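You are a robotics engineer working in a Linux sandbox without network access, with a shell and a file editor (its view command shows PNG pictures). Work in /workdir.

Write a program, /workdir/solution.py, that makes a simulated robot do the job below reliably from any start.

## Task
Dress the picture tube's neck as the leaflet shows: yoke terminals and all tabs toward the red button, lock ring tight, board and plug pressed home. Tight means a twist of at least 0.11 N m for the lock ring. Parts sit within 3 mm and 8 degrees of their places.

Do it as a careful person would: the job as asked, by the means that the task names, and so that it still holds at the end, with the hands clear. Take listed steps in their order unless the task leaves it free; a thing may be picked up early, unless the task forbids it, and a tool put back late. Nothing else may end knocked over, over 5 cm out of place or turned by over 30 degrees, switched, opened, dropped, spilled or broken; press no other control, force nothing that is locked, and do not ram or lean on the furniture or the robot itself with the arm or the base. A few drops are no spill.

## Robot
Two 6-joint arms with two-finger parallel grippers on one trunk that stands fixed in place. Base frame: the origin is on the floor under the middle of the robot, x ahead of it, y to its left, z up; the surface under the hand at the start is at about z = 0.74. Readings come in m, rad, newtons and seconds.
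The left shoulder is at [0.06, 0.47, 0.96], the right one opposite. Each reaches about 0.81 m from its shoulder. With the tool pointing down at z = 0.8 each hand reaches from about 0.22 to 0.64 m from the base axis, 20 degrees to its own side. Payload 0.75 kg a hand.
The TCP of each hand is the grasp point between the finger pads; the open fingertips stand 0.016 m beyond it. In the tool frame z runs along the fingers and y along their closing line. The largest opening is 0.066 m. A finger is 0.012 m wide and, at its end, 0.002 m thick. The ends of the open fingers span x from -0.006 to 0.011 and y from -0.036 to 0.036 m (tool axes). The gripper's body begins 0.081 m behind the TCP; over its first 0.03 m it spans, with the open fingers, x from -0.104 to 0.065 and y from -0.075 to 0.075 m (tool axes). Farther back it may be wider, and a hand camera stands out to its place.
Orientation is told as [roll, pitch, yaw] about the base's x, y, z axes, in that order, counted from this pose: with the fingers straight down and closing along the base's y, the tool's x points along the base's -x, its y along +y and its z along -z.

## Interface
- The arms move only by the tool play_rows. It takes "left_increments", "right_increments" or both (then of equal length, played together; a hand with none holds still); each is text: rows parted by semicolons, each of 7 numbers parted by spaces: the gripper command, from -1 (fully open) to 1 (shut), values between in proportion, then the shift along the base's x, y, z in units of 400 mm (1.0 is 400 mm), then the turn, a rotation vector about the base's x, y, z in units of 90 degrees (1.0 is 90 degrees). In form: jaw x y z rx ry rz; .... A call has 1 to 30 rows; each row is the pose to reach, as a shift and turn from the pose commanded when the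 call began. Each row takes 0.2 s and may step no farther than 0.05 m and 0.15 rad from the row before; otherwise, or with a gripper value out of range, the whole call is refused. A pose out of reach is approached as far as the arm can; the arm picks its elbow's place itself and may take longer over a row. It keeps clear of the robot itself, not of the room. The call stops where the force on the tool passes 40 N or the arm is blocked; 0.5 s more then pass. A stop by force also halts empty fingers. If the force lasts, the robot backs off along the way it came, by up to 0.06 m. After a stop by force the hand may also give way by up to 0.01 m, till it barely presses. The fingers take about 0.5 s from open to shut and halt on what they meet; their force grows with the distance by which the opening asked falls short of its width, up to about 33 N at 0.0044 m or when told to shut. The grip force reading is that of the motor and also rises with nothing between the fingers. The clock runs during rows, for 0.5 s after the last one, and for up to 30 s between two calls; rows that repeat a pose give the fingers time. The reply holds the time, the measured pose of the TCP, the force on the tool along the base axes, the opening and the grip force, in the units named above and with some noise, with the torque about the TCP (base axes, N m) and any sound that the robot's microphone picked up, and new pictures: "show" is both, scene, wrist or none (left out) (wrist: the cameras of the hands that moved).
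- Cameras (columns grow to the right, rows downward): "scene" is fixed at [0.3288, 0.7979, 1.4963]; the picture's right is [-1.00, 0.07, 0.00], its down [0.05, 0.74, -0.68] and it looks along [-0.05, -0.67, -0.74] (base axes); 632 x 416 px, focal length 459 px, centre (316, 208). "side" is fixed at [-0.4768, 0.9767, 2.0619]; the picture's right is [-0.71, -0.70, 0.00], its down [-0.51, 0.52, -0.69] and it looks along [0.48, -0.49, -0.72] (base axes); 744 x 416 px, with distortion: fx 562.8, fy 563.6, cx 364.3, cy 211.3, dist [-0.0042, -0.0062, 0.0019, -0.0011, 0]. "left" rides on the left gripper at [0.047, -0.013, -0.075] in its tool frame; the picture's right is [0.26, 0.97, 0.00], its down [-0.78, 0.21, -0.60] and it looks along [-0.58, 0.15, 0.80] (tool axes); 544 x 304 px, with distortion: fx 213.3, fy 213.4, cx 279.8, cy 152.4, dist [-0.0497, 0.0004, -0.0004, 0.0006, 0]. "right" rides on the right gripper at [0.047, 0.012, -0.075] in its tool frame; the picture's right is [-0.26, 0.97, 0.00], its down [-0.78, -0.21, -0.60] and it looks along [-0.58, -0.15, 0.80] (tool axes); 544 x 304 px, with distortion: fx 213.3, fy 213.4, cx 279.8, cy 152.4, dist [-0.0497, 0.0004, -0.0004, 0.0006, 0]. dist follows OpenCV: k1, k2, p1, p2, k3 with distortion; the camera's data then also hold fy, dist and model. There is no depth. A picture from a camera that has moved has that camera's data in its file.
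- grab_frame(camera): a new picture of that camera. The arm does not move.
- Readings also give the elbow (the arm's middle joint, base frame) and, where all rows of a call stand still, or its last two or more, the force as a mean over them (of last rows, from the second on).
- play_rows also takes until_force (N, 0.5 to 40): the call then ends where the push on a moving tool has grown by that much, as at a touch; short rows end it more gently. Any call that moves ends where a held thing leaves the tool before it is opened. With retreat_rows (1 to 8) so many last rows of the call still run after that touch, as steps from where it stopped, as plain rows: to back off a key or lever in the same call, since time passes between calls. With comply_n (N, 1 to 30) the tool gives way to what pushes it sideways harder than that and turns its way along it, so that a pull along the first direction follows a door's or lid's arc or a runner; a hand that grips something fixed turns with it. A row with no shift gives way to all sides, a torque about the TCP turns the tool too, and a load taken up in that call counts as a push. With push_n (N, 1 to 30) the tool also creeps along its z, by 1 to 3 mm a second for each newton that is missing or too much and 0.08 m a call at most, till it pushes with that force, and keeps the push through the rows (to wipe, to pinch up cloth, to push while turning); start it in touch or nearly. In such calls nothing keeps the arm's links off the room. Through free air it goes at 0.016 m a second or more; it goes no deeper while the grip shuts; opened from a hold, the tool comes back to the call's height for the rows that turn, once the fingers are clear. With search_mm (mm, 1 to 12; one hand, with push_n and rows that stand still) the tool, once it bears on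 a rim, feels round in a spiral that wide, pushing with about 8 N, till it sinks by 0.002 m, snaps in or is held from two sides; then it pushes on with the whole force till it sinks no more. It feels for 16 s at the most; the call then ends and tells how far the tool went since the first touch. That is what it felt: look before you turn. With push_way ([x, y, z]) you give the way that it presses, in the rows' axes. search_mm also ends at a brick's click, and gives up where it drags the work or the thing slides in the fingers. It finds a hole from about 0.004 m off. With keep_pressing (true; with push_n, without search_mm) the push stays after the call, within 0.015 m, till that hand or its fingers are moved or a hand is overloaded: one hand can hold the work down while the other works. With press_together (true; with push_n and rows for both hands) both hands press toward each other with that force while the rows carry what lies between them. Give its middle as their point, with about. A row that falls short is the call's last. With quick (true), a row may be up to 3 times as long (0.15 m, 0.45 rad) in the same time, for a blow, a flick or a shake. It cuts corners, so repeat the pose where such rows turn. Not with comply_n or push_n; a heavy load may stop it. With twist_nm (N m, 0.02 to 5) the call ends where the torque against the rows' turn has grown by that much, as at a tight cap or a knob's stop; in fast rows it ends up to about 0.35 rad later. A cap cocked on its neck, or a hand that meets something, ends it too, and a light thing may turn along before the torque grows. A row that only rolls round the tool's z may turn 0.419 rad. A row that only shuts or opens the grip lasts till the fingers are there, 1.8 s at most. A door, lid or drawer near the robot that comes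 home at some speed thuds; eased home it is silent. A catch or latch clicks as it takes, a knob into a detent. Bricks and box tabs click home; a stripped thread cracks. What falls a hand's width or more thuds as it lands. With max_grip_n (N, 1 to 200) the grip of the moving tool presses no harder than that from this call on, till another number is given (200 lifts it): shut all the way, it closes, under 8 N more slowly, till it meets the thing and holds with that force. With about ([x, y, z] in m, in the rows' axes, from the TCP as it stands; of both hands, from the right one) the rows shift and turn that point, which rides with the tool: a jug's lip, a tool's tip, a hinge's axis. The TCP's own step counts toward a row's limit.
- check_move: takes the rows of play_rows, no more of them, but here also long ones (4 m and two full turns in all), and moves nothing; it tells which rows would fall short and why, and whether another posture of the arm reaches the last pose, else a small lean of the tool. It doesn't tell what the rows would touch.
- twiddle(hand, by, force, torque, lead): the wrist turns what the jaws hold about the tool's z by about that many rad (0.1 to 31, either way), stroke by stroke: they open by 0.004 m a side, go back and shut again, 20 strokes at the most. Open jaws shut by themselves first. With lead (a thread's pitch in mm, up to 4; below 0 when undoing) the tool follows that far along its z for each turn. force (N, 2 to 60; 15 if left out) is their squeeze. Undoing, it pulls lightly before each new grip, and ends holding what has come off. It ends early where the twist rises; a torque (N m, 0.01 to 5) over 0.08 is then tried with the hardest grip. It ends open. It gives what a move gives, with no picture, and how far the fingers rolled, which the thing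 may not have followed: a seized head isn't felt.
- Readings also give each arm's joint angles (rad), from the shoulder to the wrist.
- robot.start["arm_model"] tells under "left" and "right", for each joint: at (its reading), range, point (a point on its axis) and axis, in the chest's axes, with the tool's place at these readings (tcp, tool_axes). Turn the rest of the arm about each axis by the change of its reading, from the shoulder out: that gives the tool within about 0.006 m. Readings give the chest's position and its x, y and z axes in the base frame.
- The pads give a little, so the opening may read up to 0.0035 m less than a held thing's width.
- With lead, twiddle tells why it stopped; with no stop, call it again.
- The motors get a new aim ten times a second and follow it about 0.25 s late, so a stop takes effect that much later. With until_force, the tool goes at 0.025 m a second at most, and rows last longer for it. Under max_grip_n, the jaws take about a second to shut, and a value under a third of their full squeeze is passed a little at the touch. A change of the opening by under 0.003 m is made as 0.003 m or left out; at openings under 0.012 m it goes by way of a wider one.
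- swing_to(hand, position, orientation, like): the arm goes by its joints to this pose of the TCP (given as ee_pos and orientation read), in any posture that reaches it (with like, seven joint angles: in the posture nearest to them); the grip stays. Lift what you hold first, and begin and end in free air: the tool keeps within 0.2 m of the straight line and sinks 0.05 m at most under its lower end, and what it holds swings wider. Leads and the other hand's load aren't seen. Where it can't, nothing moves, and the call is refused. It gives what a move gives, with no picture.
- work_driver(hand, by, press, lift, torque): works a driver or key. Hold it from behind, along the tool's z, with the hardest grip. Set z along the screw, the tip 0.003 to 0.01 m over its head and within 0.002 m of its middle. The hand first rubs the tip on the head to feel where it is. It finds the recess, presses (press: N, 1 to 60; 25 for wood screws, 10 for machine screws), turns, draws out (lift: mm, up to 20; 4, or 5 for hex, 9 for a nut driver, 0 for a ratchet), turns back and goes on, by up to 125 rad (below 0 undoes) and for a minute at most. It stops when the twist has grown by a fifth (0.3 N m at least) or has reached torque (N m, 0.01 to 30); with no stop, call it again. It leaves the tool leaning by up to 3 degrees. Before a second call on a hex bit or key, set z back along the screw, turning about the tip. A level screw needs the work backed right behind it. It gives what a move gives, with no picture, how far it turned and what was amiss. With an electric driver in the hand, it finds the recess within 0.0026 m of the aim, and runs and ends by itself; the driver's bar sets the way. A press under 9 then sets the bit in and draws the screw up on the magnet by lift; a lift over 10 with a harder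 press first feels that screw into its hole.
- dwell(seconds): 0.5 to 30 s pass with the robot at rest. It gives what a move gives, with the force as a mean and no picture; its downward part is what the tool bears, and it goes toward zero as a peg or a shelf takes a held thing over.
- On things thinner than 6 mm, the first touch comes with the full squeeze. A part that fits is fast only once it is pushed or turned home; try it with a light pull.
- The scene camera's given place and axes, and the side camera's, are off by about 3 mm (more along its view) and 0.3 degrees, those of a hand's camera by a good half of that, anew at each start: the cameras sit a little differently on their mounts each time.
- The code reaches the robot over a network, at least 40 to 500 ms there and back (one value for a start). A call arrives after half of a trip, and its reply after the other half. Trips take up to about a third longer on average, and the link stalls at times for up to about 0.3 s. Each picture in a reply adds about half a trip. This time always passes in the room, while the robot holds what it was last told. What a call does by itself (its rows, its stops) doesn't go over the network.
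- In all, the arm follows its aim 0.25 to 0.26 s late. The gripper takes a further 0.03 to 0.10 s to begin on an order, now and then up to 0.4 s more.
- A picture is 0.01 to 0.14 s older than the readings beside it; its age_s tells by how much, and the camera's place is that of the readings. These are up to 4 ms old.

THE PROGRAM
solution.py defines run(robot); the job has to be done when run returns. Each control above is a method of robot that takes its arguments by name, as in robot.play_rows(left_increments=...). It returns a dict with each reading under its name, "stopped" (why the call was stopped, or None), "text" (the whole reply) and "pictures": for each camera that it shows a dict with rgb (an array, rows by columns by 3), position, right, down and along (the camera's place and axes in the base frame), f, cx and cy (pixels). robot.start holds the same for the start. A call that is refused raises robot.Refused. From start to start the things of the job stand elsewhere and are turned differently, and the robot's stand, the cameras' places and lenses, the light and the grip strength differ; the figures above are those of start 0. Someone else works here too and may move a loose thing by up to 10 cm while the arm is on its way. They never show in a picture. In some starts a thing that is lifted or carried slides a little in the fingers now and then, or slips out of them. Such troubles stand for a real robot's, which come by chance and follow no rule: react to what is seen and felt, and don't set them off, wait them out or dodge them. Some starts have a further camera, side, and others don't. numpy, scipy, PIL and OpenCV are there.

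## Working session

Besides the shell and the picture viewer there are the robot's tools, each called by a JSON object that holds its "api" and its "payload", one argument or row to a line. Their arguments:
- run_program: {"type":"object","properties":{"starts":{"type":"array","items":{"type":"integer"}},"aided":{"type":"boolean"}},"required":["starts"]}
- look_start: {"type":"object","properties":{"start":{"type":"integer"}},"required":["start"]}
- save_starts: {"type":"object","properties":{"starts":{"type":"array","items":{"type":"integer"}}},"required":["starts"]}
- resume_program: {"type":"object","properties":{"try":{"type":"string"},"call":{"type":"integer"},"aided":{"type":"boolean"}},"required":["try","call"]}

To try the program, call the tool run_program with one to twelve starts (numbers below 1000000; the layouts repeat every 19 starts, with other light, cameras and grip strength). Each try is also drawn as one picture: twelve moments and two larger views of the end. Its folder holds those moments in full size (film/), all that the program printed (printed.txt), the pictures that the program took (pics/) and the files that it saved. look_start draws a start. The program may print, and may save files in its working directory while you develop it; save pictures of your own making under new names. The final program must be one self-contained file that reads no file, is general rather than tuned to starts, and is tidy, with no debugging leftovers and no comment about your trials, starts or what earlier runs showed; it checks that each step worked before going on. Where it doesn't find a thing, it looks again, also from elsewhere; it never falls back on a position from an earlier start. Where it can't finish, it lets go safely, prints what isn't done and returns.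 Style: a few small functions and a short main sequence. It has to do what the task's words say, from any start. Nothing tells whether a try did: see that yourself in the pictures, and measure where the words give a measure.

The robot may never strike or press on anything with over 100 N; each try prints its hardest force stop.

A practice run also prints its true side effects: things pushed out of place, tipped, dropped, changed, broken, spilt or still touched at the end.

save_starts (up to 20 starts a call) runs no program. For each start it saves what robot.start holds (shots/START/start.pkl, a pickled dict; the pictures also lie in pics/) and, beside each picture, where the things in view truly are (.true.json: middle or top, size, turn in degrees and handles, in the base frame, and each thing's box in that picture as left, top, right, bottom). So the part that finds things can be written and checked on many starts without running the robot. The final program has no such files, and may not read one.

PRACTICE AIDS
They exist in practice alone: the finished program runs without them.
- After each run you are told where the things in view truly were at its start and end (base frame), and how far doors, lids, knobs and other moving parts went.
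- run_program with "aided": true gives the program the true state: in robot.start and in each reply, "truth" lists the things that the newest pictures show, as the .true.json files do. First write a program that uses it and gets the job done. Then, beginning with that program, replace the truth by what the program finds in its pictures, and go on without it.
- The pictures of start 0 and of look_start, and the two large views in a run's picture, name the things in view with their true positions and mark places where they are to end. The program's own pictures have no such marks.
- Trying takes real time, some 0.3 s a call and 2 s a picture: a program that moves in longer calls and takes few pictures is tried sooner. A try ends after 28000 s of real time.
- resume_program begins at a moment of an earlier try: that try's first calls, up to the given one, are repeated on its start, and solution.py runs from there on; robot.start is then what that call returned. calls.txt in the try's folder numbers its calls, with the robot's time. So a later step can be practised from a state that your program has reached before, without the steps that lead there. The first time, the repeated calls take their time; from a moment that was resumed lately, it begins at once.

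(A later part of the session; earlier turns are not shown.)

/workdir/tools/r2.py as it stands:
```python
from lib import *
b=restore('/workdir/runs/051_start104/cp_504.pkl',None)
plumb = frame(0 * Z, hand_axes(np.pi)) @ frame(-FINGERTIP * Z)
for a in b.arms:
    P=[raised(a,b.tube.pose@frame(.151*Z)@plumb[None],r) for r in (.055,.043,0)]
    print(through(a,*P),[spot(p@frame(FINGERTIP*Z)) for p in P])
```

```bash
cd /workdir; cat src/70_finish.py; cat dev/r2.py
```

```text
# ---------------------------------------------------------------- screwing down and pressing home

PRESS = 15  # newtons on the lock ring; without them the yoke turns along before the ring is tight
TWIST = 0.15  # N m
LOST_MOTION = 2 * DEG
WIDE = 0.054


def come_down(bench, tools, costs, height, opening):
    """Bring a hand down the neck's axis, in the best of some poses round a point at this height. Tells which, and where."""
    def poses(arm, level):
        return raised(arm, bench.tube.pose @ frame((height - bench.tube.pose[2, 3]) * Z) @ tools, level - height)

    levels = (bench.top + 20 * MM, bench.top + 8 * MM, height)
    effort, q = map(np.array, zip(*(through(arm, *(poses(arm, level) for level in levels)) for arm in bench.arms)))
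    best, _ = cheapest(effort + costs + [[length(arm.shoulder - bench.tube.middle)] for arm in bench.arms],
                       lambda i: tightness(bench, bench.arms[i[0]], q[i], None, None, 3 * MM, 14 * MM))
    if best is None:
        raise Trouble("no hand gets over the neck")
    arm = bench.arms[best[0]]
    arm.open_to(opening)
    travel(bench, arm, q[best][0])
    for level in levels[1:]:
        shift = bench.stack_shift(glance(bench, arm))
        arm.settle(goal := shifted(poses(arm, level)[best[1]], shift))
    return arm, goal


def stroke(arm, place, angle, newtons, **options):
    """Grip the lock ring and turn it clockwise, pressing on it. Tells the twist read at the end, or None after a stop."""
    def here(rise):
        return arm.tool_at(np.append(arm.near(shifted(place, rise * Z))[:5], arm.q[5]))

    arm.roll(-arm.side * angle / 2)
    arm.settle(here(0))
    arm.open_to(0)
    if abs(arm.width - 0.041) > 3 * MM:
        arm.open_to(WIDE)
        raise Trouble("the fingers did not close on the lock ring")
    path = np.linspace(arm.q, arm.q + arm.side * angle * np.eye(6)[5], 3 + int(abs(angle) / 0.13))
    arm.play([arm.pressing(path[0], newtons)] * 3)
    done = arm.play([arm.pressing(q, newtons) for q in (*path, path[-1])], **options)
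    print("   stroke %.0f" % (angle / DEG), done, "rolled %.0f" % (arm.side * (arm.q[5] - path[0, 5]) / DEG), arm.reply[arm.name + "_force"], arm.reply[arm.name + "_ft_torque"], arm.width, "tip %.1f" % (spot(arm.pose @ frame(FINGERTIP))[2] * 1e3), truth_of(arm, ["yoke", "lock"]))  # dev
    twist = arm.reply[arm.name + "_ft_torque"][2] if done else None
    arm.ease()
    arm.open_to(WIDE)
    arm.go(here(2 * MM))
    return twist


def screw_down(arm, place):
    """Turn the lock ring till the twist rises. A last tug has to read clearly more than the friction of turning it."""
    running = []
    for _ in range(14):
        if (twist := stroke(arm, place, 2.9, PRESS, twist_nm=TWIST)) is not None:
            running.append(twist)
        elif any((stroke(arm, place, 7 * DEG, PRESS) or 0) > np.median(running[:5] or TWIST) + TWIST for _ in range(3)):
            return
    raise Trouble("the lock ring does not get tight")


def tab_error(bench):
    """How far the terminals and tabs stand clockwise from the red button: the middle of their range."""
    angles = [wrap(heading(bench.tube.pose) - heading(mark.pose)) for mark in bench.stack if mark.name in ("yoke", *MAGNETS)]
    beside = wrap(np.array(angles) - angles[0])
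    return angles[0] + (beside.min() + beside.max()) / 2


def turn_marks(marks, angle):
    for mark in marks:
        mark.reset(mark.pose @ upright(0 * Z, angle))


def follow_tab(bench, arm, place):
    """From over the lock ring, find the uppermost tab by its colour. If it has gone far, so has all under it."""
    top, angles = bench.stack[-2], np.arange(-180, 180) * DEG
    for side in (0, 2.1, -2.1):
        arm.roll(wrap(arm.joints_for(place @ upright(0 * Z, side + tab_error(bench)))[5]))
        view = arm.look()
        points = apply(inverse(view.pose) @ top.pose, turn(Z, angles) @ (np.array([29, 0, 3]) * MM))
        rgb, seen = view.sample(view.project(points)[None])
        scores = ndimage.uniform_filter1d((likeness(rgb, "yellow") * seen)[0], 21, mode="wrap")
        print("   tabs", side, round(scores.max(), 2), angles[scores.argmax()] / DEG)  # dev
        if scores.max() > 0.6:
            angle = angles[scores.argmax()]
            return turn_marks(bench.stack[2:-1], angle * (abs(angle) > 12 * DEG))
    raise Trouble("the tabs are not to be seen")


def follow_yoke(bench):
    """Measure the heading of the yoke's terminals from the side. The rings are clamped to it and have turned as it has."""
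    yoke = bench.stack[2]
    before = heading(yoke.pose)
    yoke.reset(yoke.pose)
    for side in (-0.5, 0.5, -1, 1):
        if len(yoke.sightings) < 2:
            inspect(bench, spot(bench.tube.pose) + 0.13 * Z, 0.15, before + side, 30 * DEG)
    if not yoke.sightings:
        raise Trouble("the yoke's terminals are not to be seen")
    turn_marks(bench.stack[3:-1], heading(yoke.pose) - before)


def tighten(bench, mark):
    """Screw the lock ring tight. Where the yoke and the rings have gone along, turn them back by it, with no press."""
    seat = bench.stack[-2].expected[2, 3] + bench.stack[-2].shape.height
    plumb = frame(0 * Z, hand_axes(np.pi)) @ frame(-FINGERTIP * Z)
    for attempt in range(6):
        arm, place = come_down(bench, plumb[None], 0, seat + 7 * MM, WIDE)
        if mark.home:
            back = np.clip(-tab_error(bench), -2.8, 2.8)
            stroke(arm, place, back + np.sign(back) * LOST_MOTION, 0)
            turn_marks(bench.stack[2:-1], -back)
        else:
            screw_down(arm, place)
            mark.reset(frame([*mark.pose[:2, 3], seat], mark.pose[:3, :3]))
            mark.home = True
        follow_tab(bench, arm, place)
        arm.go(raised(arm, arm.pose, bench.top - seat + 3 * MM), 6 * MM)
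        follow_yoke(bench)
        print("   tight", (mark.pose[2, 3] - seat) * 1e3, tab_error(bench) / DEG, np.array([heading(inverse(m.pose) @ bench.tube.pose) / DEG for m in bench.stack[2:]]), [len(m.sightings) for m in bench.stack], truth_of(bench, ["yoke"]))  # dev
        mark.home = mark.pose[2, 3] < seat + 3 * MM
        if mark.home and abs(tab_error(bench)) < (2 + attempt / 2) * DEG:
            return
    raise Trouble("the lock ring is not down, or the tabs do not come to the red button")


def press_home(bench, mark):
    """Press the board or the plug down with shut fingertips till it snaps in."""
    if mark.home:
        return
    yaws, leans = (grid.ravel() for grid in np.meshgrid(YAWS, LEANS[abs(LEANS) < 25 * DEG]))
    corners = FINGERTIP + 5 * MM * np.outer(np.sign(leans.round(6)), X)
    costs = (leans / (24 * DEG)) ** 2 + np.sin(yaws) ** 2 * (abs(leans) > DEG) + 0.1 * np.cos(yaws)
    arm, _ = come_down(bench, frame(0 * Z, hand_axes(yaws, leans)) @ frame(-corners), costs, bench.top + 1.5 * MM, 0)
    arm.snapped = False
    press(arm, 44)
    mark.home = arm.snapped
    mark.reset(seat_for(bench, mark.name) @ upright(0 * Z, heading(mark.pose) - heading(bench.tube.pose)))
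    withdraw(bench, arm)
    for side in () if mark.home else (-0.7, 0.7, 1.6):
        inspect(bench, mark.middle, 0.14, heading(bench.tube.pose) + side, 25 * DEG)
    if not mark.home and not (mark.sightings and mark.pose[2, 3] < mark.expected[2, 3] + 0.8 * MM):
        mark.reset(shifted(mark.expected, STANDS_PROUD[mark.name] * Z))
        confirm(bench, mark)
        raise Trouble(f"the {mark.name} does not go home")


# ---------------------------------------------------------------- the job

FINISH = {"lock ring": tighten, "board": press_home, "plug": press_home}


def recover(bench):
    """Get the hands into free air. A part that has slipped out over the neck may have dropped to its seat."""
    for arm in bench.arms:
        name, place = arm.held, arm.pose @ arm.grip
        if arm.width < 3 * MM:
            arm.held = None
        for height in (0.05, 0.08, 0.1) if bench.stack else ():
            if arm.pose[2, 3] < MAT + height or clearance(bench, arm, arm.q, arm.width) < 12 * MM:
                withdraw(bench, arm)
        if name and not arm.held:
            arm.open_to(OPEN)
            bench.last_seen = np.append(place[:2, 3], MAT)
            if bench.on_neck(place):
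                seat = shifted(seat_for(bench, name), STANDS_PROUD.get(name, 0) * Z)
                confirm(bench, bench.add(bench.stack, name, seat, SEATED))


def place_part(bench, name):
    """Get a part of this kind to its seat, from wherever it is now."""
    arm = next((arm for arm in bench.arms if arm.held), None) or fetch(bench, name)
    try:
        thread_on(bench, arm)
    except BadGrip:
        lay_aside(bench, arm)
        raise


def fit_part(bench, index):
    """Fit the part with this place in the order. After a setback, take stock and try again."""
    name = ORDER[index]
    for bench.setbacks in range(10):
        try:
            recover(bench)
            if len(bench.stack) < index + 2:
                place_part(bench, name)
            if name in FINISH:
                FINISH[name](bench, bench.stack[-1])
            return
        except Trouble as trouble:
            print(f"Setback: {trouble}.")
    raise Trouble(f"the {name} could not be fitted")


def stand_clear(bench):
    """Lay down what the hands still hold, and take them away."""
    for step in (recover, lay_down_all, park):
        try:
            step(bench)
        except Trouble as trouble:
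            print(f"While standing clear: {trouble}.")


def lay_down_all(bench):
    for arm in bench.arms:
        if arm.held:
            lay_aside(bench, arm)


def run(robot):
    bench, fitted = Bench(robot), 0
    try:
        survey(bench)
        for fitted in range(len(ORDER)):
            fit_part(bench, fitted)
        print("The neck is dressed.")
    except (Trouble, Lost) as trouble:
        print(f"Stopped: {trouble}. Not done: {', '.join(ORDER[fitted:])}.")
    stand_clear(bench)
def run(robot):
    global VERBOSE; VERBOSE=False
    bench,resumed=begin(robot); fitted=0
    try:
        if not resumed:
            survey(bench)
            print('survey cpu %.0f'%time.process_time(),bench.missing(),spot(bench.tube.pose)*1e3)
        for fitted in range(getattr(bench,'index',0),len(ORDER)):
            bench.index=fitted; checkpoint(bench,ORDER[fitted]); fit_part(bench,fitted)
        print("The neck is dressed.")
    except (Trouble,Lost) as trouble:
        print(f"Stopped: {trouble}. Not done: {', '.join(ORDER[fitted:])}.")
    except Overtime: print('end: overtime at',ORDER[fitted],bench.robot.n); return
    stand_clear(bench)
    print('end cpu %.0f clock %.0f calls %d wall %.0f'%(time.process_time(),bench.arms[0].reply['clock'],bench.robot.n,time.time()-bench.robot.t0))
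```

```bash
cd /workdir; for s in 193 201; do echo "== $s"; grep -v "^ *\(found\|cp\)" runs/061_start$s/log.txt | head -60 | cut -c1-170; done
```

```text
== 193
   examined plug [ 352.58 -363.39  753.33] slant 90 [np.float64(0.73), np.float64(0.95), np.float64(0.91)]
== checkpoint 62 cushion cpu 57
cushion left cost 1.25 lean 32 True [ 0.72  0.72  1.62  0.42  1.29 -2.58] cpu 65 141.0
   mark [-0.19 -0.22 -0.26  0.05 -0.88  0.  ] True 0.75
   mark [-0.15 -0.35  0.09  0.02 -0.05  0.  ] True 0.72
   width 0.046 0.055 2.8 [ 0.24 -0.1  -0.56 -0.13 -0.03 -0.09]
   cushion [0.24] [-1.35  1.35  0.   -0.   -0.    0.  ]
  setback: the cushion has slipped out of the fingers.
== checkpoint 87 after drop cpu 66
cushion left cost 1.48 lean 24 True [ 0.74  0.63  1.73  0.4   1.14 -2.58] cpu 73 182.4
   mark [-0.21 -0.9  -1.6   1.97 -1.24  0.  ] False 0.72
   mark [-0.22 -1.07 -1.59  2.27 -1.54 -0.  ] True 0.71
   width 0.0468 0.055 1.4 [-0.01  0.05 -0.13 -0.25  0.08 -0.09]
   cushion [0.65] [-0.   -1.29  0.   -0.   -0.   -0.  ]
  [104] text: heard: thud
DROPPED cushion from [ 425.   42. 1027.] -> [('rubber cu', (0.483, 0.047, 0.758), 90.0, 164)]
   cushion [0.07] [-0.    2.57  0.   -0.    0.    0.  ]
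  setback: the cushion has slipped out of the fingers.
   shoulder 64 1.0
   shoulder 61 1.0
   shoulder 60 0.9972782
   shoulder 64 1.0
   shoulder 61 1.0
  setback: the cushion is not seen to sit right.
   examined cushion [397.13  -6.7  826.53] slant 45 []
   direct 2.178858091497632 ferry 1.9078448604205318 2 107.171242239
cushion left cost 2.18 lean 8 True [ 0.81  1.06  0.82 -0.1   1.19 -2.5 ] cpu 107 293.4
   mark [ 0.21 -0.95 -0.36  0.98  1.57 -0.  ] False 0.6
   mark [ 0.19 -0.94  0.13  1.33  1.69 -0.  ] False 0.55
   width 0.0471 0.055 0.0 [-0.33 -0.81  0.59  0.25  0.14  0.21]
   cushion [0.14] [ 10.87 -10.87   0.    -0.     0.     0.  ]
  setback: the cushion has slipped out of the fingers.
   direct 3.6806912701522814 ferry 2.4982869593480523 2 120.158221394
cushion left cost 2.50 lean 0 False [ 0.8   1.07  0.81 -0.07  1.23 -2.52] cpu 120 348.8
   mark [ 1.29 -1.75 -2.16 -0.56 -1.26  0.  ] False 0.65
   lost blue ring 0.0
   mark [ 1.35 -1.84 -1.93 -0.09 -0.36  0.  ] False 0.53
   width 0.0452 0.055 1.8 [ 1.83  0.7  -3.   -0.15  0.42 -0.11]
   cushion [0.14] [10.6  -8.25  0.   -0.    0.    0.  ]
  setback: the cushion has slipped out of the fingers.
RESULT ('cushion', False, 4)
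== checkpoint 198 board cpu 123
   pads [np.float64(1.66), np.float64(-0.49)]
   examined board [ 427.48 -138.4   747.7 ] slant 0 [np.float64(0.73), np.float64(0.78), np.float64(0.82)]
board right cost 0.05 lean 8 True [ 0.69  0.69  1.54  0.2   0.79 -0.85] cpu 151 442.8
   mark [ 0.14 -0.   -0.23  0.19 -0.15  0.07] True 0.81
   mark [ 0.07 -0.03 -0.03 -0.02 -0.02  0.1 ] True 0.74
   width 0.0447 0.046 32.2 [-0.25  0.07  0.65  0.05  0.05 -0.07]
   grip [0.59 0.2  0.57 0.63 0.58] 5 0.63 [-0.81 -0.19 -0.05  0.03 -0.22 -0.17] 0.0447
  [231] text: heard: thud
DROPPED board from [ 443. -100.  861.] -> [('neck boar', (0.44, -0.149, 0.76), 75.0, 180)]
  setback: the right arm was stopped: the held thing left the tool.
== checkpoint 237 after drop cpu 159
   pads [np.float64(-0.06), np.float64(0.06)]
   examined board [ 439.32 -152.9   772.79] slant 179 [np.float64(0.93), np.float64(0.94), np.float64(0.94)]
   direct inf ferry inf 12 196.00285841
   tipping inf 196.702215218
  setback: no way is found to bring the board to the neck.
   pads [np.float64(-0.06), np.float64(-0.14)]
   examined board [ 439.33 -152.59  745.15] slant 1 [np.float64(0.79), np.float64(0.8), np.float64(0.76)]
== 201
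   examined plug [ 283.12 -285.44  754.39] slant 88 [np.float64(0.69), np.float64(0.94), np.float64(0.8)]
== checkpoint 65 cushion cpu 56
cushion left cost 1.24 lean 40 True [ 0.77  0.68  1.79  0.36  1.31 -2.82] cpu 63 132.6
   mark [ 0.14 -0.03  0.03 -0.37  0.41 -0.  ] True 0.7
   mark [ 0.25 -0.08  0.09 -0.03  0.06 -0.  ] True 0.55
   width 0.0473 0.055 0.1 [-0.28  0.17  0.47 -0.03 -0.11 -0.07]
   cushion [0.25] [ 2.86 10.02  0.   -0.   -0.    0.  ]
  setback: the cushion has slipped out of the fingers.
== checkpoint 89 after drop cpu 65
cushion left cost 1.60 lean 24 True [ 0.72  0.45  2.12  0.54  0.87 -2.54] cpu 73 175.2
   mark [ 0.21 -0.12 -0.54  1.65 -1.74  0.  ] False 0.64
   mark [ 0.14 -0.3  -0.97  1.69 -1.79  0.  ] True 0.69
   width 0.0463 0.055 1.8 [-0.11 -0.27  0.17  0.07 -0.01  0.31]
   cushion [0.52] [ 1.26  1.26  0.   -0.   -0.    0.  ]
DROPPED cushion from [351. 133. 941.] -> [('rubber cu', (0.37, 0.184, 0.751), -58.0, 180)]
   cushion [0.07] [-3.79  1.26  0.    0.   -0.    0.  ]
  setback: the cushion has slipped out of the fingers.
   shoulder 60 0.95752245
   shoulder 63 0.9470634
   shoulder 63 0.72701687
   shoulder 60 0.98604196
   shoulder 61 1.0
  setback: the cushion is not seen to sit right.
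   examined cushion [361.74  29.95 788.66] slant 67 []
cushion left cost 1.72 lean 8 True [ 0.73  0.51  1.93  0.07  0.54 -0.08] cpu 120 303.9
   mark [ 0.42 -0.46 -0.81 -0.22  0.02 -0.  ] False 0.95
   mark [ 0.23 -0.38 -0.88 -0.25 -0.08  0.  ] True 0.84
   width 0.0452 0.055 1.1 [-0.33 -0.03 -0.95 -0.01 -0.05 -0.43]
   cushion [0.53] [-1.17 -1.17  0.    0.    0.    0.  ]
   cushion [0.41] [ 1.17  2.35  0.    0.    0.   -0.  ]
   miss [ 0.29 -0.78 -0.12 -0.12  0.23  0.24] shift [-0.48 -0.42 -0.34]
   down [-1.24 -0.84  1.4  -0.18  0.3  -0.24] 0.4 [3.0, -2.3, 0.4]
   shoulder 62 0.0
RESULT ('cushion', True, 3)
== checkpoint 178 yoke cpu 128
yoke left cost 0.00 lean 8 True [ 0.5   0.23  2.12  0.18  0.86 -2.21] cpu 130 358.0
   mark [ 0.14  0.3  -0.17  0.49 -0.23 -0.44] True 0.83
   mark [-0.    0.02 -0.01  0.08 -0.03 -0.66] True 0.84
   width 0.0286 0.03 33.0 [ 0.05  0.06 -0.41 -0.26  0.18 -0.09]
   grip [0.78] 1 0.78 [ 0.43 -0.15 -0.64 -0.06 -1.28  0.53] 0.0286
  [195] text: heard: thud
DROPPED yoke from [ 328.   80. 1068.] -> [('deflectio', (0.297, 0.208, 0.77), 82.0, 101)]
  setback: the left arm was stopped: the held thing left the tool.
== checkpoint 201 after drop cpu 132
REFUSED swing_to it found no way there; nothing moved
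  [272] text: left hand out of reach, approached as far as the arm can: row 20 (row 20: the arm would meet the robot's body; short by 0.001 m and 0.052 rad)
  [273] STOP swing_to stopped (left hand): the arm was blocked (hand on the robot's body); the commanded pose is now the measured one
  setback: the left arm was stopped: stopped (left hand): the arm was blocked (hand on the robot's body); the commanded pose is now the measured one.
REFUSED swing_to it found no way there; nothing moved
  [379] text: right hand out of reach, approached as far as the arm can: row 23 (row 23: the arm would meet the robot's body; short by 0.007 m and 0.017 rad)
REFUSED swing_to it found no way there; nothing moved
  [381] text: right hand out of reach, approached as far as the arm can: row 4 (row 4: the arm would meet the robot's body; short by 0.006 m and 0.017 rad)
  lost: the yoke is nowhere to be seen
RESULT ('yoke', False, 2)
== checkpoint 509 board cpu 283
   pads [np.float64(-0.47), np.float64(1.67)]
   examined board [ 409.13 -126.36  748.95] slant 0 [np.float64(0.7), np.float64(0.77), np.float64(0.78)]
board right cost 0.08 lean 15 True [ 0.7   0.66  1.64  0.27  0.73 -1.13] cpu 309 940.5
   mark [-0.03 -0.02 -0.1   0.06  0.19 -0.01] True 0.68
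   mark [ 0.01 -0.18 -0.77 -0.04 -0.21 -0.05] True 0.73
```

```bash
cd /workdir; grep -l "slipped out\|left the tool" runs/0[3-6]*/log.txt | while read f; do echo "$f: $(grep -c 'slipped out' $f) $(grep -c 'left the tool' $f)"; done | tail -30; cat dev/rec.py
```

```text
runs/048_start103/log.txt: 1 0
runs/048_start104/log.txt: 1 0
runs/052_start112/log.txt: 0 2
runs/052_start116/log.txt: 1 0
runs/052_start123/log.txt: 0 2
runs/053_start137/log.txt: 1 0
runs/061_start190/log.txt: 1 2
runs/061_start193/log.txt: 4 1
runs/061_start194/log.txt: 1 5
runs/061_start201/log.txt: 2 3
runs/061_start202/log.txt: 1 2
runs/061_start208/log.txt: 1 2

import pickle,time,os,sys
np.set_printoptions(precision=2,suppress=True,linewidth=200)
LIMIT=4800; CALLS=1500
class Overtime(Exception): pass
class Recorder:
    def __init__(s,robot):
        s.t0=time.time(); s.n0=0
        s.robot=robot; s.start=robot.start; s.Refused=robot.Refused; s.f=open('rec.pkl','wb'); s.n=-1; s.truth={}; s.keep('start',{},robot.start)
    def keep(s,name,k,r):
        s.n+=1; s.last=r
        if not isinstance(r,Exception):
            r=dict(r); r['pictures']={c:{**p,'rgb':cv2.imencode('.png',p['rgb'])[1]} for c,p in r.get('pictures',{}).items()}
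        pickle.dump((name,k,r if isinstance(r,dict) else str(r)),s.f); s.f.flush()
    def __getattr__(s,name):
        def call(**k):
            if time.time()-s.t0>LIMIT or s.n-s.n0>CALLS: raise Overtime()
            t=time.time()
            try: r=getattr(s.robot,name)(**k); r['wall']=time.time()-t
            except s.Refused as e: s.keep(name,k,e); print('REFUSED',name,e); raise
            s.keep(name,k,r)
            if r.get('stopped'): print(f'  [{s.n}] STOP',name,r['stopped'])
            for l in r['text'].split('\n'):
                if not l.startswith(('left_','right_','left joints allow','right joints allow','clock','chest','stops so far')) and l.strip() and name!='grab_frame' and l not in str(r.get('stopped')): print(f'  [{s.n}] text:',l[:300])
            return r
        return call

def _globals(): return {id(v):k for k,v in globals().items() if isinstance(v,(type,np.ndarray,Shape))}
def checkpoint(bench,label):
    G=_globals(); rec=bench.robot
    class P(pickle.Pickler):
        def persistent_id(s,o): return '*robot' if o is rec else G.get(id(o))
    with open(f'cp_{rec.n}.pkl','wb') as f: P(f).dump(bench)
    print(f'== checkpoint {rec.n} {label} cpu {time.process_time():.0f}')
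def restore(path,robot):
    class U(pickle.Unpickler):
        def persistent_load(s,k): return robot if k=='*robot' else globals()[k]
    return U(open(path,'rb')).load()
def begin(robot):
    """fresh bench, or the one of the checkpoint named in dev/resume.txt"""
    robot=Recorder(robot)
    if robot.start['clock']<1: return Bench(robot),False
    d,n=open('/workdir/dev/resume.txt').read().split(); robot.n=robot.n0=int(n); open('first.txt','w').write(n); open('from.txt','w').write(d)
    return restore(f'/workdir/runs/{d}/cp_{n}.pkl',robot),True
VERBOSE=True

CENTRE={'cushion':(0,3),'yoke':(2.5,43),'spacer':(0,1.5),'lock ring':(0,6),'board':(0,12.5),'plug':(0,4),'tube':(0,93)}
def true_near(T,name,pose):
    x,z=CENTRE.get(name,(5.5,2)); p=spot(pose@frame((x*MM,0,z*MM)))
    key={'yoke':'yoke','spacer':'spacer','cushion':'cushion','lock ring':'lock','board':'neck board','plug':'plug','tube':'picture tube'}.get(name,'magnet')
    T=[t for t in T if key in t['name']]
    return (p,min(T,key=lambda t:length(np.array(t['centre'])-p))) if T else (p,None)
def log_bias(bench,view):
    T=bench.robot.last.get('truth'); T=T['things'] if isinstance(T,dict) else T; arm=view.arm
    if not T or not arm.held or length(spot(arm.pose)-spot(bench.tube.pose)-.17*Z)>.06: return
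    p0,t0=true_near(T,'tube',bench.tube.pose); p,t=true_near(T,arm.held,arm.pose@arm.grip)
    if t and t0:
        e=(p-p0-bench.stack_shift(view))-(np.array(t['centre'])-t0['centre']); y=unit(arm.pose[:3,1]*[1,1,0]); u=np.cross(y,Z)
        print(bench.robot.n,arm.held.replace(' ','_'),arm.name,*('%.2f'%(v*1e3) for v in (e@u,e@y,e[2])),t['tilt'],'%.1f'%(slant(arm.pose@arm.grip)/DEG),'%.0f'%(180-slant(arm.pose)/DEG),file=open('bias.txt','a'))
_observe=Bench.observe
def _logged(bench,view,*a):
    r=_observe(bench,view,*a)
    if isinstance(bench.robot,Recorder): log_bias(bench,view)
    return r
Bench.observe=_logged
def plug_truth(bench):
    T=bench.robot.last.get('truth') or []; T=T['things'] if isinstance(T,dict) else T
    p=[t for t in T if 'plug' in t['name']]; b=[t for t in T if 'neck board' in t['name']]
    return (*((np.array(p[0]['centre'])-b[0]['centre'])*1e3).round().astype(int).tolist(),round(wrap(p[0]['yaw']-b[0]['yaw'],180)),p[0]['tilt']) if p and b else None

import builtins
def print(*a,**k):
    if 'file' in k: return builtins.print(*a,**k)
    with open('log.txt','a') as f: builtins.print(*a,file=f)
    if a and isinstance(a[0],str) and a[0].startswith(('Setback','Stopped','The neck','While','end')): builtins.print(*a)

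def truth_of(bench,keys):
    T=bench.robot.last.get('truth') or []; T=T['things'] if isinstance(T,dict) else T
    return [(t['name'][:4],t['centre'],t['yaw'],t['tilt']) for t in T if any(k in t['name'] for k in keys)]
```

```bash
cd /workdir; cat tools/lib.py | head -60; cat tools/tr.py; for d in 048_start103 048_start104 052_start116 053_start137; do echo == $d; grep -B5 -m1 "slipped out" runs/$d/log.txt | cut -c1-150; done
```

```text
import sys,pickle,json,glob,time,os
os.environ['OMP_NUM_THREADS']=os.environ['OPENBLAS_NUM_THREADS']='1'
for _f in sorted(glob.glob('/workdir/'+os.environ.get('SRC','src')+'/*.py')): exec(compile(open(_f).read(),_f,'exec'))
from PIL import Image
cv2.setNumThreads(1)
np.set_printoptions(precision=2,suppress=True,linewidth=220)
def truth(s):
    d={}
    for f in glob.glob(f'/workdir/shots/{s%19}/pics/*.true.json'):
        for t in json.load(open(f))['things']: d[t['name'],tuple(t['centre'])]=t
    return list(d.values())
RINGS={(-.09,.16):'cushion',(-.09,.24):'red ring',(-.09,.315):'blue ring',(-.005,.315):'spacer',(-.09,-.16):'spacer',(-.09,-.235):'blue ring',(-.09,-.31):'yellow ring',(-.005,-.235):'yellow ring',(-.005,-.31):'red ring'}
def true_poses(s):
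    T=truth(s); g=lambda n:[t for t in T if t['name']==n][0]
    tb=np.array(g('picture tube')['centre']); out=[('tube',upright([*tb[:2],MAT],np.pi))]
    for k,n in RINGS.items(): out.append((n,upright([*(tb[:2]+k),.756],0 if k in((-.09,.24),(-.09,-.31)) else np.pi)))
    for n,m in(('lock ring','lock ring'),('board','neck board'),('yoke','deflection yoke')):
        t=g(m); P=upright([*t['centre'][:2],MAT],(t['yaw']-90)*DEG)
        out.append((n,P@frame([-.0025,0,0]) if n=='yoke' else P))
    return out
def overlay(view,items,size=300,zoom=None):
    """items: (shape, pose in camera, others); crop round the first"""
    c=view.project(apply(items[0][1],items[0][0].points)); lo,hi=c.min(0),c.max(0); mid=(lo+hi)/2; half=zoom or max((hi-lo).max()*.62,14); k=size/2/half
    M=np.array([[-k,0,size/2+k*mid[0]],[0,-k,size/2+k*mid[1]]])
    im=(255*np.clip(view.image[...,:3]/235,0,1)**.75)*(0.55+.45*view.image[...,3:])+(1-view.image[...,3:])*[0,0,40]
    im=cv2.warpAffine(im.astype(np.uint8),M,(size,size),flags=cv2.INTER_CUBIC)
    for shape,pose,others in items:
        pts,_,_,px,n,a,b=expected_edges(view,shape,pose,others)
        if len(pts)==0: continue
        sh,ok=find_edges(view,px,n,a,b,2)
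        for p,q,o in zip(px,px+n*sh[:,None],ok):
            cv2.circle(im,tuple((M@[*p,1]*4).astype(int)),4,(0,255,255) if o else (255,0,255),-1,cv2.LINE_AA,2)
            if o: cv2.line(im,tuple((M@[*p,1]*4).astype(int)),tuple((M@[*q,1]*4).astype(int)),(255,255,0),1,cv2.LINE_AA,2)
    return im
def label(im,text):
    for i,t in enumerate(text.split('\n')): cv2.putText(im,t,(2,12+13*i),0,.42,(0,255,0),1,cv2.LINE_AA)
    return im
def sheet(ims,cols=5,name='/workdir/v/a.png'):
    ims=list(ims)+[ims[0]*0]*(-len(ims)%cols)
    Image.fromarray(np.vstack([np.hstack(ims[i:i+cols]) for i in range(0,len(ims),cols)])).save(name)
def records(d):
    out=[]
    with open(f'/workdir/runs/{d}/rec.pkl','rb') as f:
        while True:
            try: n,k,r=pickle.load(f)
            except (EOFError,pickle.UnpicklingError): return out
            out.append((n,k,r))
def decoded(r): return {**r,'pictures':{c:{**p,'rgb':cv2.imdecode(p['rgb'],1)} for c,p in r['pictures'].items()}}
class Replay:
    class Refused(Exception): pass
    class End(Exception): pass
    def __init__(s,d): s.R=records(d); s.start=decoded(s.R[0][2]); s.n=0
    def __getattr__(s,name):
        def call(**k):
            s.n+=1
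            if s.n>=len(s.R) or s.R[s.n][0]!=name: raise s.End(f'call {s.n} {name}')
            if isinstance(s.R[s.n][2],str): raise s.Refused(s.R[s.n][2])
            return decoded(s.R[s.n][2])
        return call
def compare(bench,s):
"""tr.py run first last key...: truth of things at each picture"""
from lib import *
d,a,b=sys.argv[1],int(sys.argv[2]),int(sys.argv[3]); K=sys.argv[4:]
first=int(open(f'/workdir/runs/{d}/first.txt').read()) if os.path.exists(f'/workdir/runs/{d}/first.txt') else 0
for i,(n,k,r) in enumerate(records(d),first):
    if a<=i<=b:
        if isinstance(r,str): print(i,n,'REFUSED',r); continue
        T=r.get('truth') or []; T=T['things'] if isinstance(T,dict) else T
        arm='left' if 'left' in str(k.get('hand',''))+str(k.get('camera',''))+' '.join(k) else 'right'
        rows=k.get(arm+'_increments','').count(';')+1
        print(i,n[:5],arm[0],rows if n=='play_rows' else '',r.get(arm+'_ee_pos'),r.get(arm+'_force'),r.get(arm+'_gripper_width'),[(t['name'][:4],t['centre'],t['yaw'],t['tilt']) for t in T if any(x in t['name'] for x in K)],r.get('stopped') or '',r.get('heard') or '')
== 048_start103
   mark [ 0.09 -0.18  0.04  0.02 -0.04  0.  ] True 0.71
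   width 0.0477 0.055 1.8 [-0.73  1.34 -0.09 -0.32 -0.13 -0.2 ]
   cushion [0.44] [ 2.74  4.11  0.   -0.    0.   -0.  ]
  [125] text: heard: thud
   cushion [0.] [-0.  0.  0.  0. -0. -0.]
Setback: the cushion has slipped out of the fingers.
== 048_start104
   mark [-0.12  0.14  0.68  0.49 -0.06  0.  ] True 0.69
   mark [ 0.06 -0.02  0.08  0.04  0.03  0.  ] True 0.64
   width 0.0475 0.055 2.1 [ 0.32 -1.01 -1.26 -0.12  0.11 -0.13]
   cushion [0.63] [-0. -0. -0.  0.  0.  0.]
   cushion [0.03] [-10.61  -1.33  -0.     0.    -0.     0.  ]
Setback: the cushion has slipped out of the fingers.
== 052_start116
   mark [ 0.01  0.16  0.03  0.03 -0.03 -0.  ] True 0.66
   width 0.0473 0.055 1.3 [-0.08  0.23 -0.07  0.19  0.1   0.38]
   cushion [0.65] [ 0.  0.  0. -0.  0. -0.]
  [79] text: heard: thud
   cushion [0.05] [-10.79  -4.05   0.     0.     0.    -0.  ]
Setback: the cushion has slipped out of the fingers.
== 053_start137
   cushion [0.5] [-1.35 -1.35  0.    0.    0.   -0.  ]
   cushion [0.15] [ 9.42  0.    0.   -0.    0.    0.  ]
  [90] text: heard: thud
   miss [ 0.36  1.68  1.8   0.16 -0.3   0.06] shift [-0.35 -0.43 -0.87]
   cushion [0.21] [-1.35 10.78  0.    0.    0.   -0.  ]
Setback: the cushion has slipped out of the fingers.
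```

```bash
cd /workdir/tools; python tr.py 061_start193 74 88 rubber | cut -c1-200; echo; python tr.py 061_start201 76 90 rubber | cut -c1-200;  echo; python tr.py 053_start137 78 96 rubber | cut -c1-200
```

```text
74 play_ l 4 [0.3017, 0.1623, 0.7912] [4.2, -3.5, -1.7] 0.066 [('rubb', [0.285, 0.16, 0.759], -90.0, 0)]  
75 play_ l 4 [0.2992, 0.1629, 0.7918] [-1.7, 0.8, 0.0] 0.066 [('rubb', [0.285, 0.16, 0.759], -90.0, 0)]  
76 play_ l 4 [0.2994, 0.1624, 0.79] [-2.8, 1.5, -1.1] 0.066 [('rubb', [0.285, 0.16, 0.759], -90.0, 0)]  
77 play_ l 4 [0.3008, 0.1612, 0.7905] [-0.3, 1.0, -1.2] 0.066 [('rubb', [0.285, 0.16, 0.759], -90.0, 0)]  
78 play_ l 4 [0.2998, 0.1624, 0.7901] [1.4, -1.4, -1.2] 0.066 [('rubb', [0.285, 0.16, 0.759], -90.0, 0)]  
79 grab_ l  None None None [('rubb', [0.285, 0.16, 0.759], -90.0, 0)]  
80 play_ l 5 [0.2924, 0.1608, 0.7753] [0.5, -0.4, -0.7] 0.066 [('rubb', [0.285, 0.16, 0.759], -90.0, 0)]  
81 play_ l 4 [0.2907, 0.1612, 0.7737] [3.9, -2.8, -2.5] 0.066 [('rubb', [0.285, 0.16, 0.759], -90.0, 0)]  
82 play_ l 3 [0.2904, 0.1618, 0.774] [2.9, -1.4, -2.6] 0.046 [('rubb', [0.284, 0.16, 0.759], -90.0, 0)]  
83 play_ l 11 [0.306, 0.1618, 0.8149] [-0.6, -0.4, -1.2] 0.0473 [('rubb', [0.284, 0.161, 0.759], -92.0, 0)]  
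84 grab_ l  None None None [('rubb', [0.284, 0.161, 0.759], -92.0, 0)]  
85 play_ l 3 [0.3064, 0.1611, 0.8149] [-0.1, -2.1, -1.6] 0.0 [('rubb', [0.284, 0.161, 0.759], -92.0, 0)]  
86 play_ l 11 [0.3211, 0.1617, 0.8553] [-2.3, 1.8, -0.4] 0.0 [('rubb', [0.284, 0.161, 0.759], -92.0, 0)]  
87 play_ l 3 [0.3211, 0.1615, 0.8555] [-2.7, 2.5, 0.0] 0.0655 [('rubb', [0.284, 0.161, 0.759], -92.0, 0)]  
88 swing l  [0.3434, 0.2347, 0.9043] [4.8, -5.3, -1.7] 0.0655 [('rubb', [0.284, 0.161, 0.759], -92.0, 0)]  

76 play_ l 4 [0.251, 0.1999, 0.7853] [0.6, -0.4, -2.1] 0.066 [('rubb', [0.235, 0.21, 0.759], -90.0, 0)]  
77 grab_ l  None None None [('rubb', [0.235, 0.21, 0.759], -90.0, 0)]  
78 play_ l 6 [0.2393, 0.2048, 0.7707] [2.0, -1.5, -2.4] 0.066 [('rubb', [0.235, 0.21, 0.759], -90.0, 0)]  
79 play_ l 4 [0.2377, 0.204, 0.7716] [-0.3, 0.6, -0.4] 0.066 [('rubb', [0.235, 0.21, 0.759], -90.0, 0)]  
80 play_ l 4 [0.2373, 0.2045, 0.7705] [-2.1, 2.3, 0.1] 0.066 [('rubb', [0.235, 0.21, 0.759], -90.0, 0)]  
81 play_ l 4 [0.2377, 0.2034, 0.7704] [-0.2, 0.8, -0.4] 0.066 [('rubb', [0.235, 0.21, 0.759], -90.0, 0)]  
82 play_ l 4 [0.238, 0.2036, 0.7706] [-1.3, 0.6, -1.3] 0.066 [('rubb', [0.235, 0.21, 0.759], -90.0, 0)]  
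83 play_ l 3 [0.2381, 0.2035, 0.7706] [0.2, 0.3, -0.7] 0.0473 [('rubb', [0.235, 0.209, 0.759], -90.0, 0)]  
84 play_ l 11 [0.2563, 0.199, 0.8086] [2.1, -1.8, -0.6] 0.0473 [('rubb', [0.234, 0.21, 0.759], -86.0, 0)]  
85 grab_ l  None None None [('rubb', [0.234, 0.21, 0.759], -86.0, 0)]  
86 play_ l 3 [0.2565, 0.1989, 0.8084] [0.5, 0.3, -1.3] 0.0 [('rubb', [0.234, 0.21, 0.759], -86.0, 0)]  
87 play_ l 11 [0.2749, 0.1948, 0.8476] [0.2, -1.1, -0.5] 0.0 [('rubb', [0.234, 0.21, 0.759], -86.0, 0)]  
88 play_ l 11 [0.2943, 0.1895, 0.8871] [2.8, -1.8, -0.4] 0.0 [('rubb', [0.234, 0.21, 0.759], -86.0, 0)]  
89 play_ l 3 [0.2943, 0.1895, 0.887] [1.8, -2.1, -0.3] 0.066 [('rubb', [0.234, 0.21, 0.759], -86.0, 0)]  
90 swing l  [0.1809, 0.2356, 0.9755] [4.9, -3.5, 0.3] 0.066 [('rubb', [0.234, 0.21, 0.759], -86.0, 0)]  

78 play_ l 4 [0.2846, 0.3667, 0.7652] [1.4, -0.4, -2.1] 0.066 [('rubb', [0.285, 0.36, 0.759], -90.0, 0)]  
79 play_ l 4 [0.2843, 0.3657, 0.7659] [-0.9, 0.2, -1.7] 0.066 [('rubb', [0.285, 0.36, 0.759], -90.0, 0)]  
80 play_ l 3 [0.2845, 0.3657, 0.7658] [1.0, 0.0, 0.9] 0.0476 [('rubb', [0.285, 0.36, 0.759], -90.0, 0)]  
81 play_ l 11 [0.2988, 0.3786, 0.803] [-0.5, 0.5, -3.3] 0.0476 [('rubb', [0.299, 0.373, 0.796], -90.0, 0)]  
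82 grab_ l  None None None [('rubb', [0.299, 0.373, 0.796], -90.0, 0)]  
83 swing l  [0.2974, 0.379, 0.8427] [-1.4, -0.4, -4.1] 0.0476 [('rubb', [0.297, 0.373, 0.836], -91.0, 1)]  
84 swing l  [0.4106, 0.2532, 1.0269] [-8.6, 3.9, -2.7] 0.0476 [('rubb', [0.408, 0.253, 1.02], -112.0, 9)]  
85 swing l  [0.3786, 0.1985, 0.9674] [-1.4, 1.9, 2.0] 0.0476 [('rubb', [0.375, 0.199, 0.962], -121.0, 0)]  
86 play_ l 4 [0.3799, 0.2003, 0.9608] [4.7, -2.3, 0.4] 0.0476 [('rubb', [0.377, 0.201, 0.956], -120.0, 0)]  
87 play_ l 4 [0.3787, 0.2005, 0.9605] [0.6, -0.6, -0.7] 0.0476 [('rubb', [0.375, 0.201, 0.955], -120.0, 0)]  
88 grab_ l  None None None [('rubb', [0.375, 0.201, 0.955], -120.0, 0)]  
89 play_ l 3 [0.3786, 0.2007, 0.9607] [-2.7, 0.6, -1.9] 0.0404 [('rubb', [0.375, 0.201, 0.952], -120.0, 0)]  
90 play_ l 3 [0.3792, 0.2003, 0.9604] [5.9, -4.2, 0.4] 0.0472 [('rubb', [0.375, 0.2, 0.821], -116.0, 0)]  thud
91 play_ l 4 [0.3775, 0.1998, 0.9583] [-0.3, -0.3, -1.2] 0.0472 [('rubb', [0.375, 0.2, 0.821], -116.0, 0)]  
92 grab_ l  None None None [('rubb', [0.375, 0.2, 0.821], -116.0, 0)]  
93 play_ l 3 [0.378, 0.1995, 0.9585] [2.6, -2.4, -1.0] 0.0 [('rubb', [0.375, 0.2, 0.821], -116.0, 0)]  
94 play_ l 3 [0.3779, 0.1997, 0.9588] [-2.2, 1.1, -2.1] 0.0656 [('rubb', [0.375, 0.2, 0.821], -116.0, 0)]  
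95 swing l  [0.3294, 0.1566, 1.0215] [3.8, -3.1, -0.7] 0.0656 [('rubb', [0.375, 0.2, 0.821], -116.0, 0)]  
96 swing l  [0.3575, 0.118, 0.9919] [4.5, -8.6, 0.5] 0.0656 [('rubb', [0.375, 0.2, 0.821], -116.0, 0)]  
```

```bash
cd /workdir; grep -h -B2 -A1 "^   width 0.04[4-8][0-9]* 0.055" runs/05[2-9]*/log.txt | grep -v "^--" | grep "width\|cushion \[" | paste - - | cut -c1-150 | head -50
```

```text
   width 0.0473 0.055 1.5 [ 0.44 -0.03 -0.46 -0.05  0.24  0.19]	   cushion [0.57] [ 0.   -1.35  0.   -0.   -0.    0.  ]
   width 0.0475 0.055 2.7 [-0.97  0.61 -0.16 -0.28 -0.1  -0.08]	   cushion [0.47] [-4.06  6.77  0.    0.   -0.    0.  ]
   width 0.0475 0.055 1.0 [ 0.88 -0.1  -0.42  0.    0.19  0.14]	   cushion [0.67] [-1.29  0.    0.   -0.    0.    0.  ]
   width 0.0473 0.055 1.3 [-0.08  0.23 -0.07  0.19  0.1   0.38]	   cushion [0.65] [ 0.  0.  0. -0.  0. -0.]
   width 0.0475 0.055 1.0 [-0.58  0.03 -0.15 -0.04  0.02  0.06]	   cushion [0.61] [ 1.2  0.   0.   0.  -0.   0. ]
   width 0.0452 0.055 1.9 [ 0.46 -0.26 -0.62 -0.06  0.24  0.19]	   cushion [0.46] [ 5.67 -5.67  0.   -0.   -0.   -0.  ]
   width 0.0474 0.055 1.0 [ 0.31 -0.06  0.09 -0.13  0.09  0.  ]	   cushion [0.61] [ 0.  0.  0. -0.  0. -0.]
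   width 0.0474 0.055 1.1 [-0.52  0.77 -0.15 -0.24 -0.27 -0.01]	   cushion [0.66] [-1.35  1.35  0.    0.    0.    0.  ]
   width 0.0475 0.055 1.4 [ 0.48 -0.49  0.05  0.13  0.12  0.02]	   width 0.0476 0.055 1.1 [-0.08  0.28  0.23  0.02  0.01  0.05]
   cushion [0.5] [-1.35 -1.35  0.    0.    0.   -0.  ]	   width 0.0473 0.055 1.3 [ 0.31 -0.32  0.76  0.2   0.02  0.14]
   cushion [0.45] [ 9.37  4.01 -0.   -0.    0.   -0.  ]	   width 0.047 0.055 1.4 [ 0.23 -0.36  0.32  0.12  0.03 -0.16]
   cushion [0.57] [ 0.   -1.42  0.   -0.   -0.   -0.  ]	   width 0.0475 0.055 1.4 [ 0.13  0.29  0.68 -0.09 -0.24 -0.44]
   cushion [0.62] [ 0.  0.  0. -0. -0.  0.]	   width 0.0474 0.055 1.0 [ 0.69  0.02 -0.22  0.02  0.21 -0.27]
   cushion [0.57] [-0.  0.  0.  0. -0. -0.]	   width 0.0474 0.055 0.9 [ 0.9   1.03 -0.48 -0.4   0.32 -0.12]
   cushion [0.74] [ 0.   -1.17  0.    0.   -0.    0.  ]	   width 0.0445 0.055 2.1 [ 0.91  0.87 -0.7  -0.15  0.32  0.15]
   cushion [0.49] [ 2.84 -2.84 -0.   -0.    0.   -0.  ]	   width 0.0475 0.055 1.5 [-1.62 -0.83 -0.25  0.19 -0.31  0.27]
   cushion [0.65] [ 0.   1.2 -0.   0.  -0.   0. ]	   width 0.0475 0.055 1.4 [ 0.06 -0.06 -0.38 -0.13  0.12  0.04]
   cushion [0.71] [ 0.   -1.21  0.    0.   -0.   -0.  ]	   width 0.0462 0.055 2.0 [ 0.41 -1.14  0.12  0.28  0.15 -0.07]
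   cushion [0.52] [ 1.35  0.    0.   -0.    0.   -0.  ]	   width 0.0475 0.055 1.5 [-0.53 -0.15  0.58  0.19 -0.03  0.09]
   cushion [0.61] [-0.  0.  0. -0.  0. -0.]	   width 0.0474 0.055 1.7 [ 0.02 -0.08 -0.42 -0.04  0.03  0.09]
   cushion [0.52] [ 0.   -1.42  0.    0.    0.   -0.  ]	
```

```bash
cd /workdir/tools; python tr.py 048_start103 119 128 rubber | cut -c1-200; echo; python tr.py 052_start116 73 82 rubber | cut -c1-200;  echo; grep -n -B12 -m1 "slipped out" ../runs/048_start104/log.txt | cut -c1-150; python tr.py 048_start104 1 140 rubber | cut -c1-200 | awk '$0!~/0.759\]/' | grep rubb | head -14
```

```text
119 play_ l 4 [0.4521, 0.2233, 0.7639] [-1.5, 1.0, 0.6] 0.0659 [('rubb', [0.454, 0.221, 0.751], -30.0, 0)]  
120 play_ l 4 [0.4516, 0.2225, 0.7638] [-1.1, 0.3, -0.1] 0.0659 [('rubb', [0.454, 0.221, 0.751], -30.0, 0)]  
121 play_ l 3 [0.4521, 0.2223, 0.7639] [2.0, -0.7, 0.1] 0.0477 [('rubb', [0.456, 0.216, 0.751], -34.0, 0)]  
122 play_ l 11 [0.4536, 0.2411, 0.8] [0.2, 0.3, 0.3] 0.0477 [('rubb', [0.457, 0.234, 0.783], -34.0, 1)]  
123 grab_ l  None None None [('rubb', [0.457, 0.234, 0.783], -34.0, 1)]  
124 swing l  [0.5297, 0.2215, 0.9046] [-0.7, 0.8, -4.0] 0.0474 [('rubb', [0.538, 0.214, 0.889], -35.0, 17)]  
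125 swing l  [0.3642, 0.0044, 1.0584] [-3.0, 10.8, -3.2] 0.047 [('rubb', [0.425, 0.052, 0.788], 30.0, 47)]  thud
126 swing l  [0.3675, -0.004, 0.9765] [-1.8, 4.5, 0.6] 0.047 [('rubb', [0.425, 0.052, 0.788], 30.0, 47)]  
127 play_ l 4 [0.3683, -0.003, 0.9694] [-0.6, 2.2, -1.9] 0.047 [('rubb', [0.425, 0.052, 0.788], 30.0, 47)]  
128 play_ l 4 [0.3696, -0.0046, 0.972] [0.3, -0.5, -0.2] 0.047 [('rubb', [0.425, 0.052, 0.788], 30.0, 47)]  

73 play_ l 4 [0.2905, 0.2582, 0.7676] [0.6, -0.7, -2.0] 0.0661 [('rubb', [0.285, 0.26, 0.759], -90.0, 0)]  
74 play_ l 3 [0.2904, 0.2583, 0.7678] [0.2, -0.7, -0.2] 0.0473 [('rubb', [0.285, 0.259, 0.759], -90.0, 0)]  
75 play_ l 11 [0.3057, 0.268, 0.8059] [2.1, -1.5, -1.9] 0.0473 [('rubb', [0.301, 0.269, 0.797], -90.0, 0)]  
76 grab_ l  None None None [('rubb', [0.301, 0.269, 0.797], -90.0, 0)]  
77 swing l  [0.3353, 0.2572, 0.9013] [1.9, -1.0, -3.3] 0.0473 [('rubb', [0.333, 0.257, 0.889], -91.0, 17)]  
78 swing l  [0.3701, 0.1061, 1.0458] [1.0, 0.9, -4.5] 0.0473 [('rubb', [0.369, 0.103, 1.028], -46.0, 9)]  
79 swing l  [0.3769, 0.1011, 0.9781] [0.1, 0.4, 2.8] 0.0467 [('rubb', [0.375, 0.101, 0.821], -42.0, 0)]  thud
80 play_ l 4 [0.3772, 0.1025, 0.9699] [-1.8, 0.6, -0.6] 0.0467 [('rubb', [0.375, 0.101, 0.821], -42.0, 0)]  
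81 grab_ l  None None None [('rubb', [0.375, 0.101, 0.821], -42.0, 0)]  
82 play_ l 3 [0.3777, 0.1023, 0.9702] [0.8, -0.5, 0.0] 0.0 [('rubb', [0.375, 0.101, 0.821], -42.0, 0)]  

18-   mark [-0.05 -0.06  0.11 -0.01  0.04  0.  ] True 0.76
19-   width 0.0473 0.055 1.4 [ 0.4  -0.41 -0.09  0.02 -0.08  0.17]
20-   cushion [0.67] [ 0.    1.17 -0.   -0.   -0.    0.  ]
21-   turned yoke 0.64 160.0000000000503
22-   examined cushion [455.32 322.44 748.96] slant 1 [np.float64(0.83), np.float64(0.92), np.float64(0.8)]
23-   turned yoke 0.68 160.0000000000503
24-cushion left cost 0.51 lean 40 True [ 0.19  0.98  1.15  0.35  1.67 -2.67] cpu 83 258.1
25-   mark [-0.12  0.14  0.68  0.49 -0.06  0.  ] True 0.69
26-   mark [ 0.06 -0.02  0.08  0.04  0.03  0.  ] True 0.64
27-   width 0.0475 0.055 2.1 [ 0.32 -1.01 -1.26 -0.12  0.11 -0.13]
28-   cushion [0.63] [-0. -0. -0.  0.  0.  0.]
29-   cushion [0.03] [-10.61  -1.33  -0.     0.    -0.     0.  ]
30:Setback: the cushion has slipped out of the fingers.
84 play_ l 11 [0.2884, 0.1662, 0.8121] [1.6, 0.0, -1.2] 0.0473 [('rubb', [0.284, 0.162, 0.803], -90.0, 0)]  
85 grab_ l  None None None [('rubb', [0.284, 0.162, 0.803], -90.0, 0)]  
86 swing l  [0.2984, 0.1655, 0.9054] [3.9, -7.5, -1.7] 0.0473 [('rubb', [0.301, 0.157, 0.901], 90.0, 35)]  
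87 grab_ l  None None None [('rubb', [0.301, 0.157, 0.901], 90.0, 35)]  
88 swing l  [0.4768, 0.3155, 0.8602] [7.9, -3.3, -1.8] 0.0473 [('rubb', [0.477, 0.311, 0.851], -30.0, 8)]  
89 swing l  [0.4593, 0.3223, 0.8026] [1.2, -1.3, 2.2] 0.0473 [('rubb', [0.458, 0.318, 0.793], -30.0, 0)]  
90 grab_ l  None None None [('rubb', [0.457, 0.319, 0.793], -30.0, 0)]  
91 play_ l 7 [0.4573, 0.3241, 0.7698] [5.7, -2.0, -1.6] 0.0473 [('rubb', [0.456, 0.32, 0.76], -30.0, 0)]  
92 play_ l 4 [0.4568, 0.3241, 0.7707] [3.0, -1.0, -1.1] 0.0473 [('rubb', [0.455, 0.32, 0.761], -30.0, 1)]  
93 play_ l 6 [0.4559, 0.3247, 0.7654] [4.7, -1.9, -3.8] 0.0473 [('rubb', [0.454, 0.32, 0.756], -30.0, 1)]  
94 play_ l 3 [0.4569, 0.3243, 0.7659] [5.7, -2.1, -3.0] 0.0573 [('rubb', [0.455, 0.32, 0.751], -30.0, 0)]  
95 play_ l 11 [0.4577, 0.3238, 0.8131] [2.6, -1.1, -1.0] 0.0573 [('rubb', [0.455, 0.32, 0.751], -30.0, 0)]  
96 swing l  [0.4711, 0.3165, 0.8065] [0.9, -1.0, 2.1] 0.0573 [('rubb', [0.455, 0.32, 0.751], -30.0, 0)]  
97 grab_ l  None None None [('rubb', [0.455, 0.32, 0.751], -30.0, 0)]  
```

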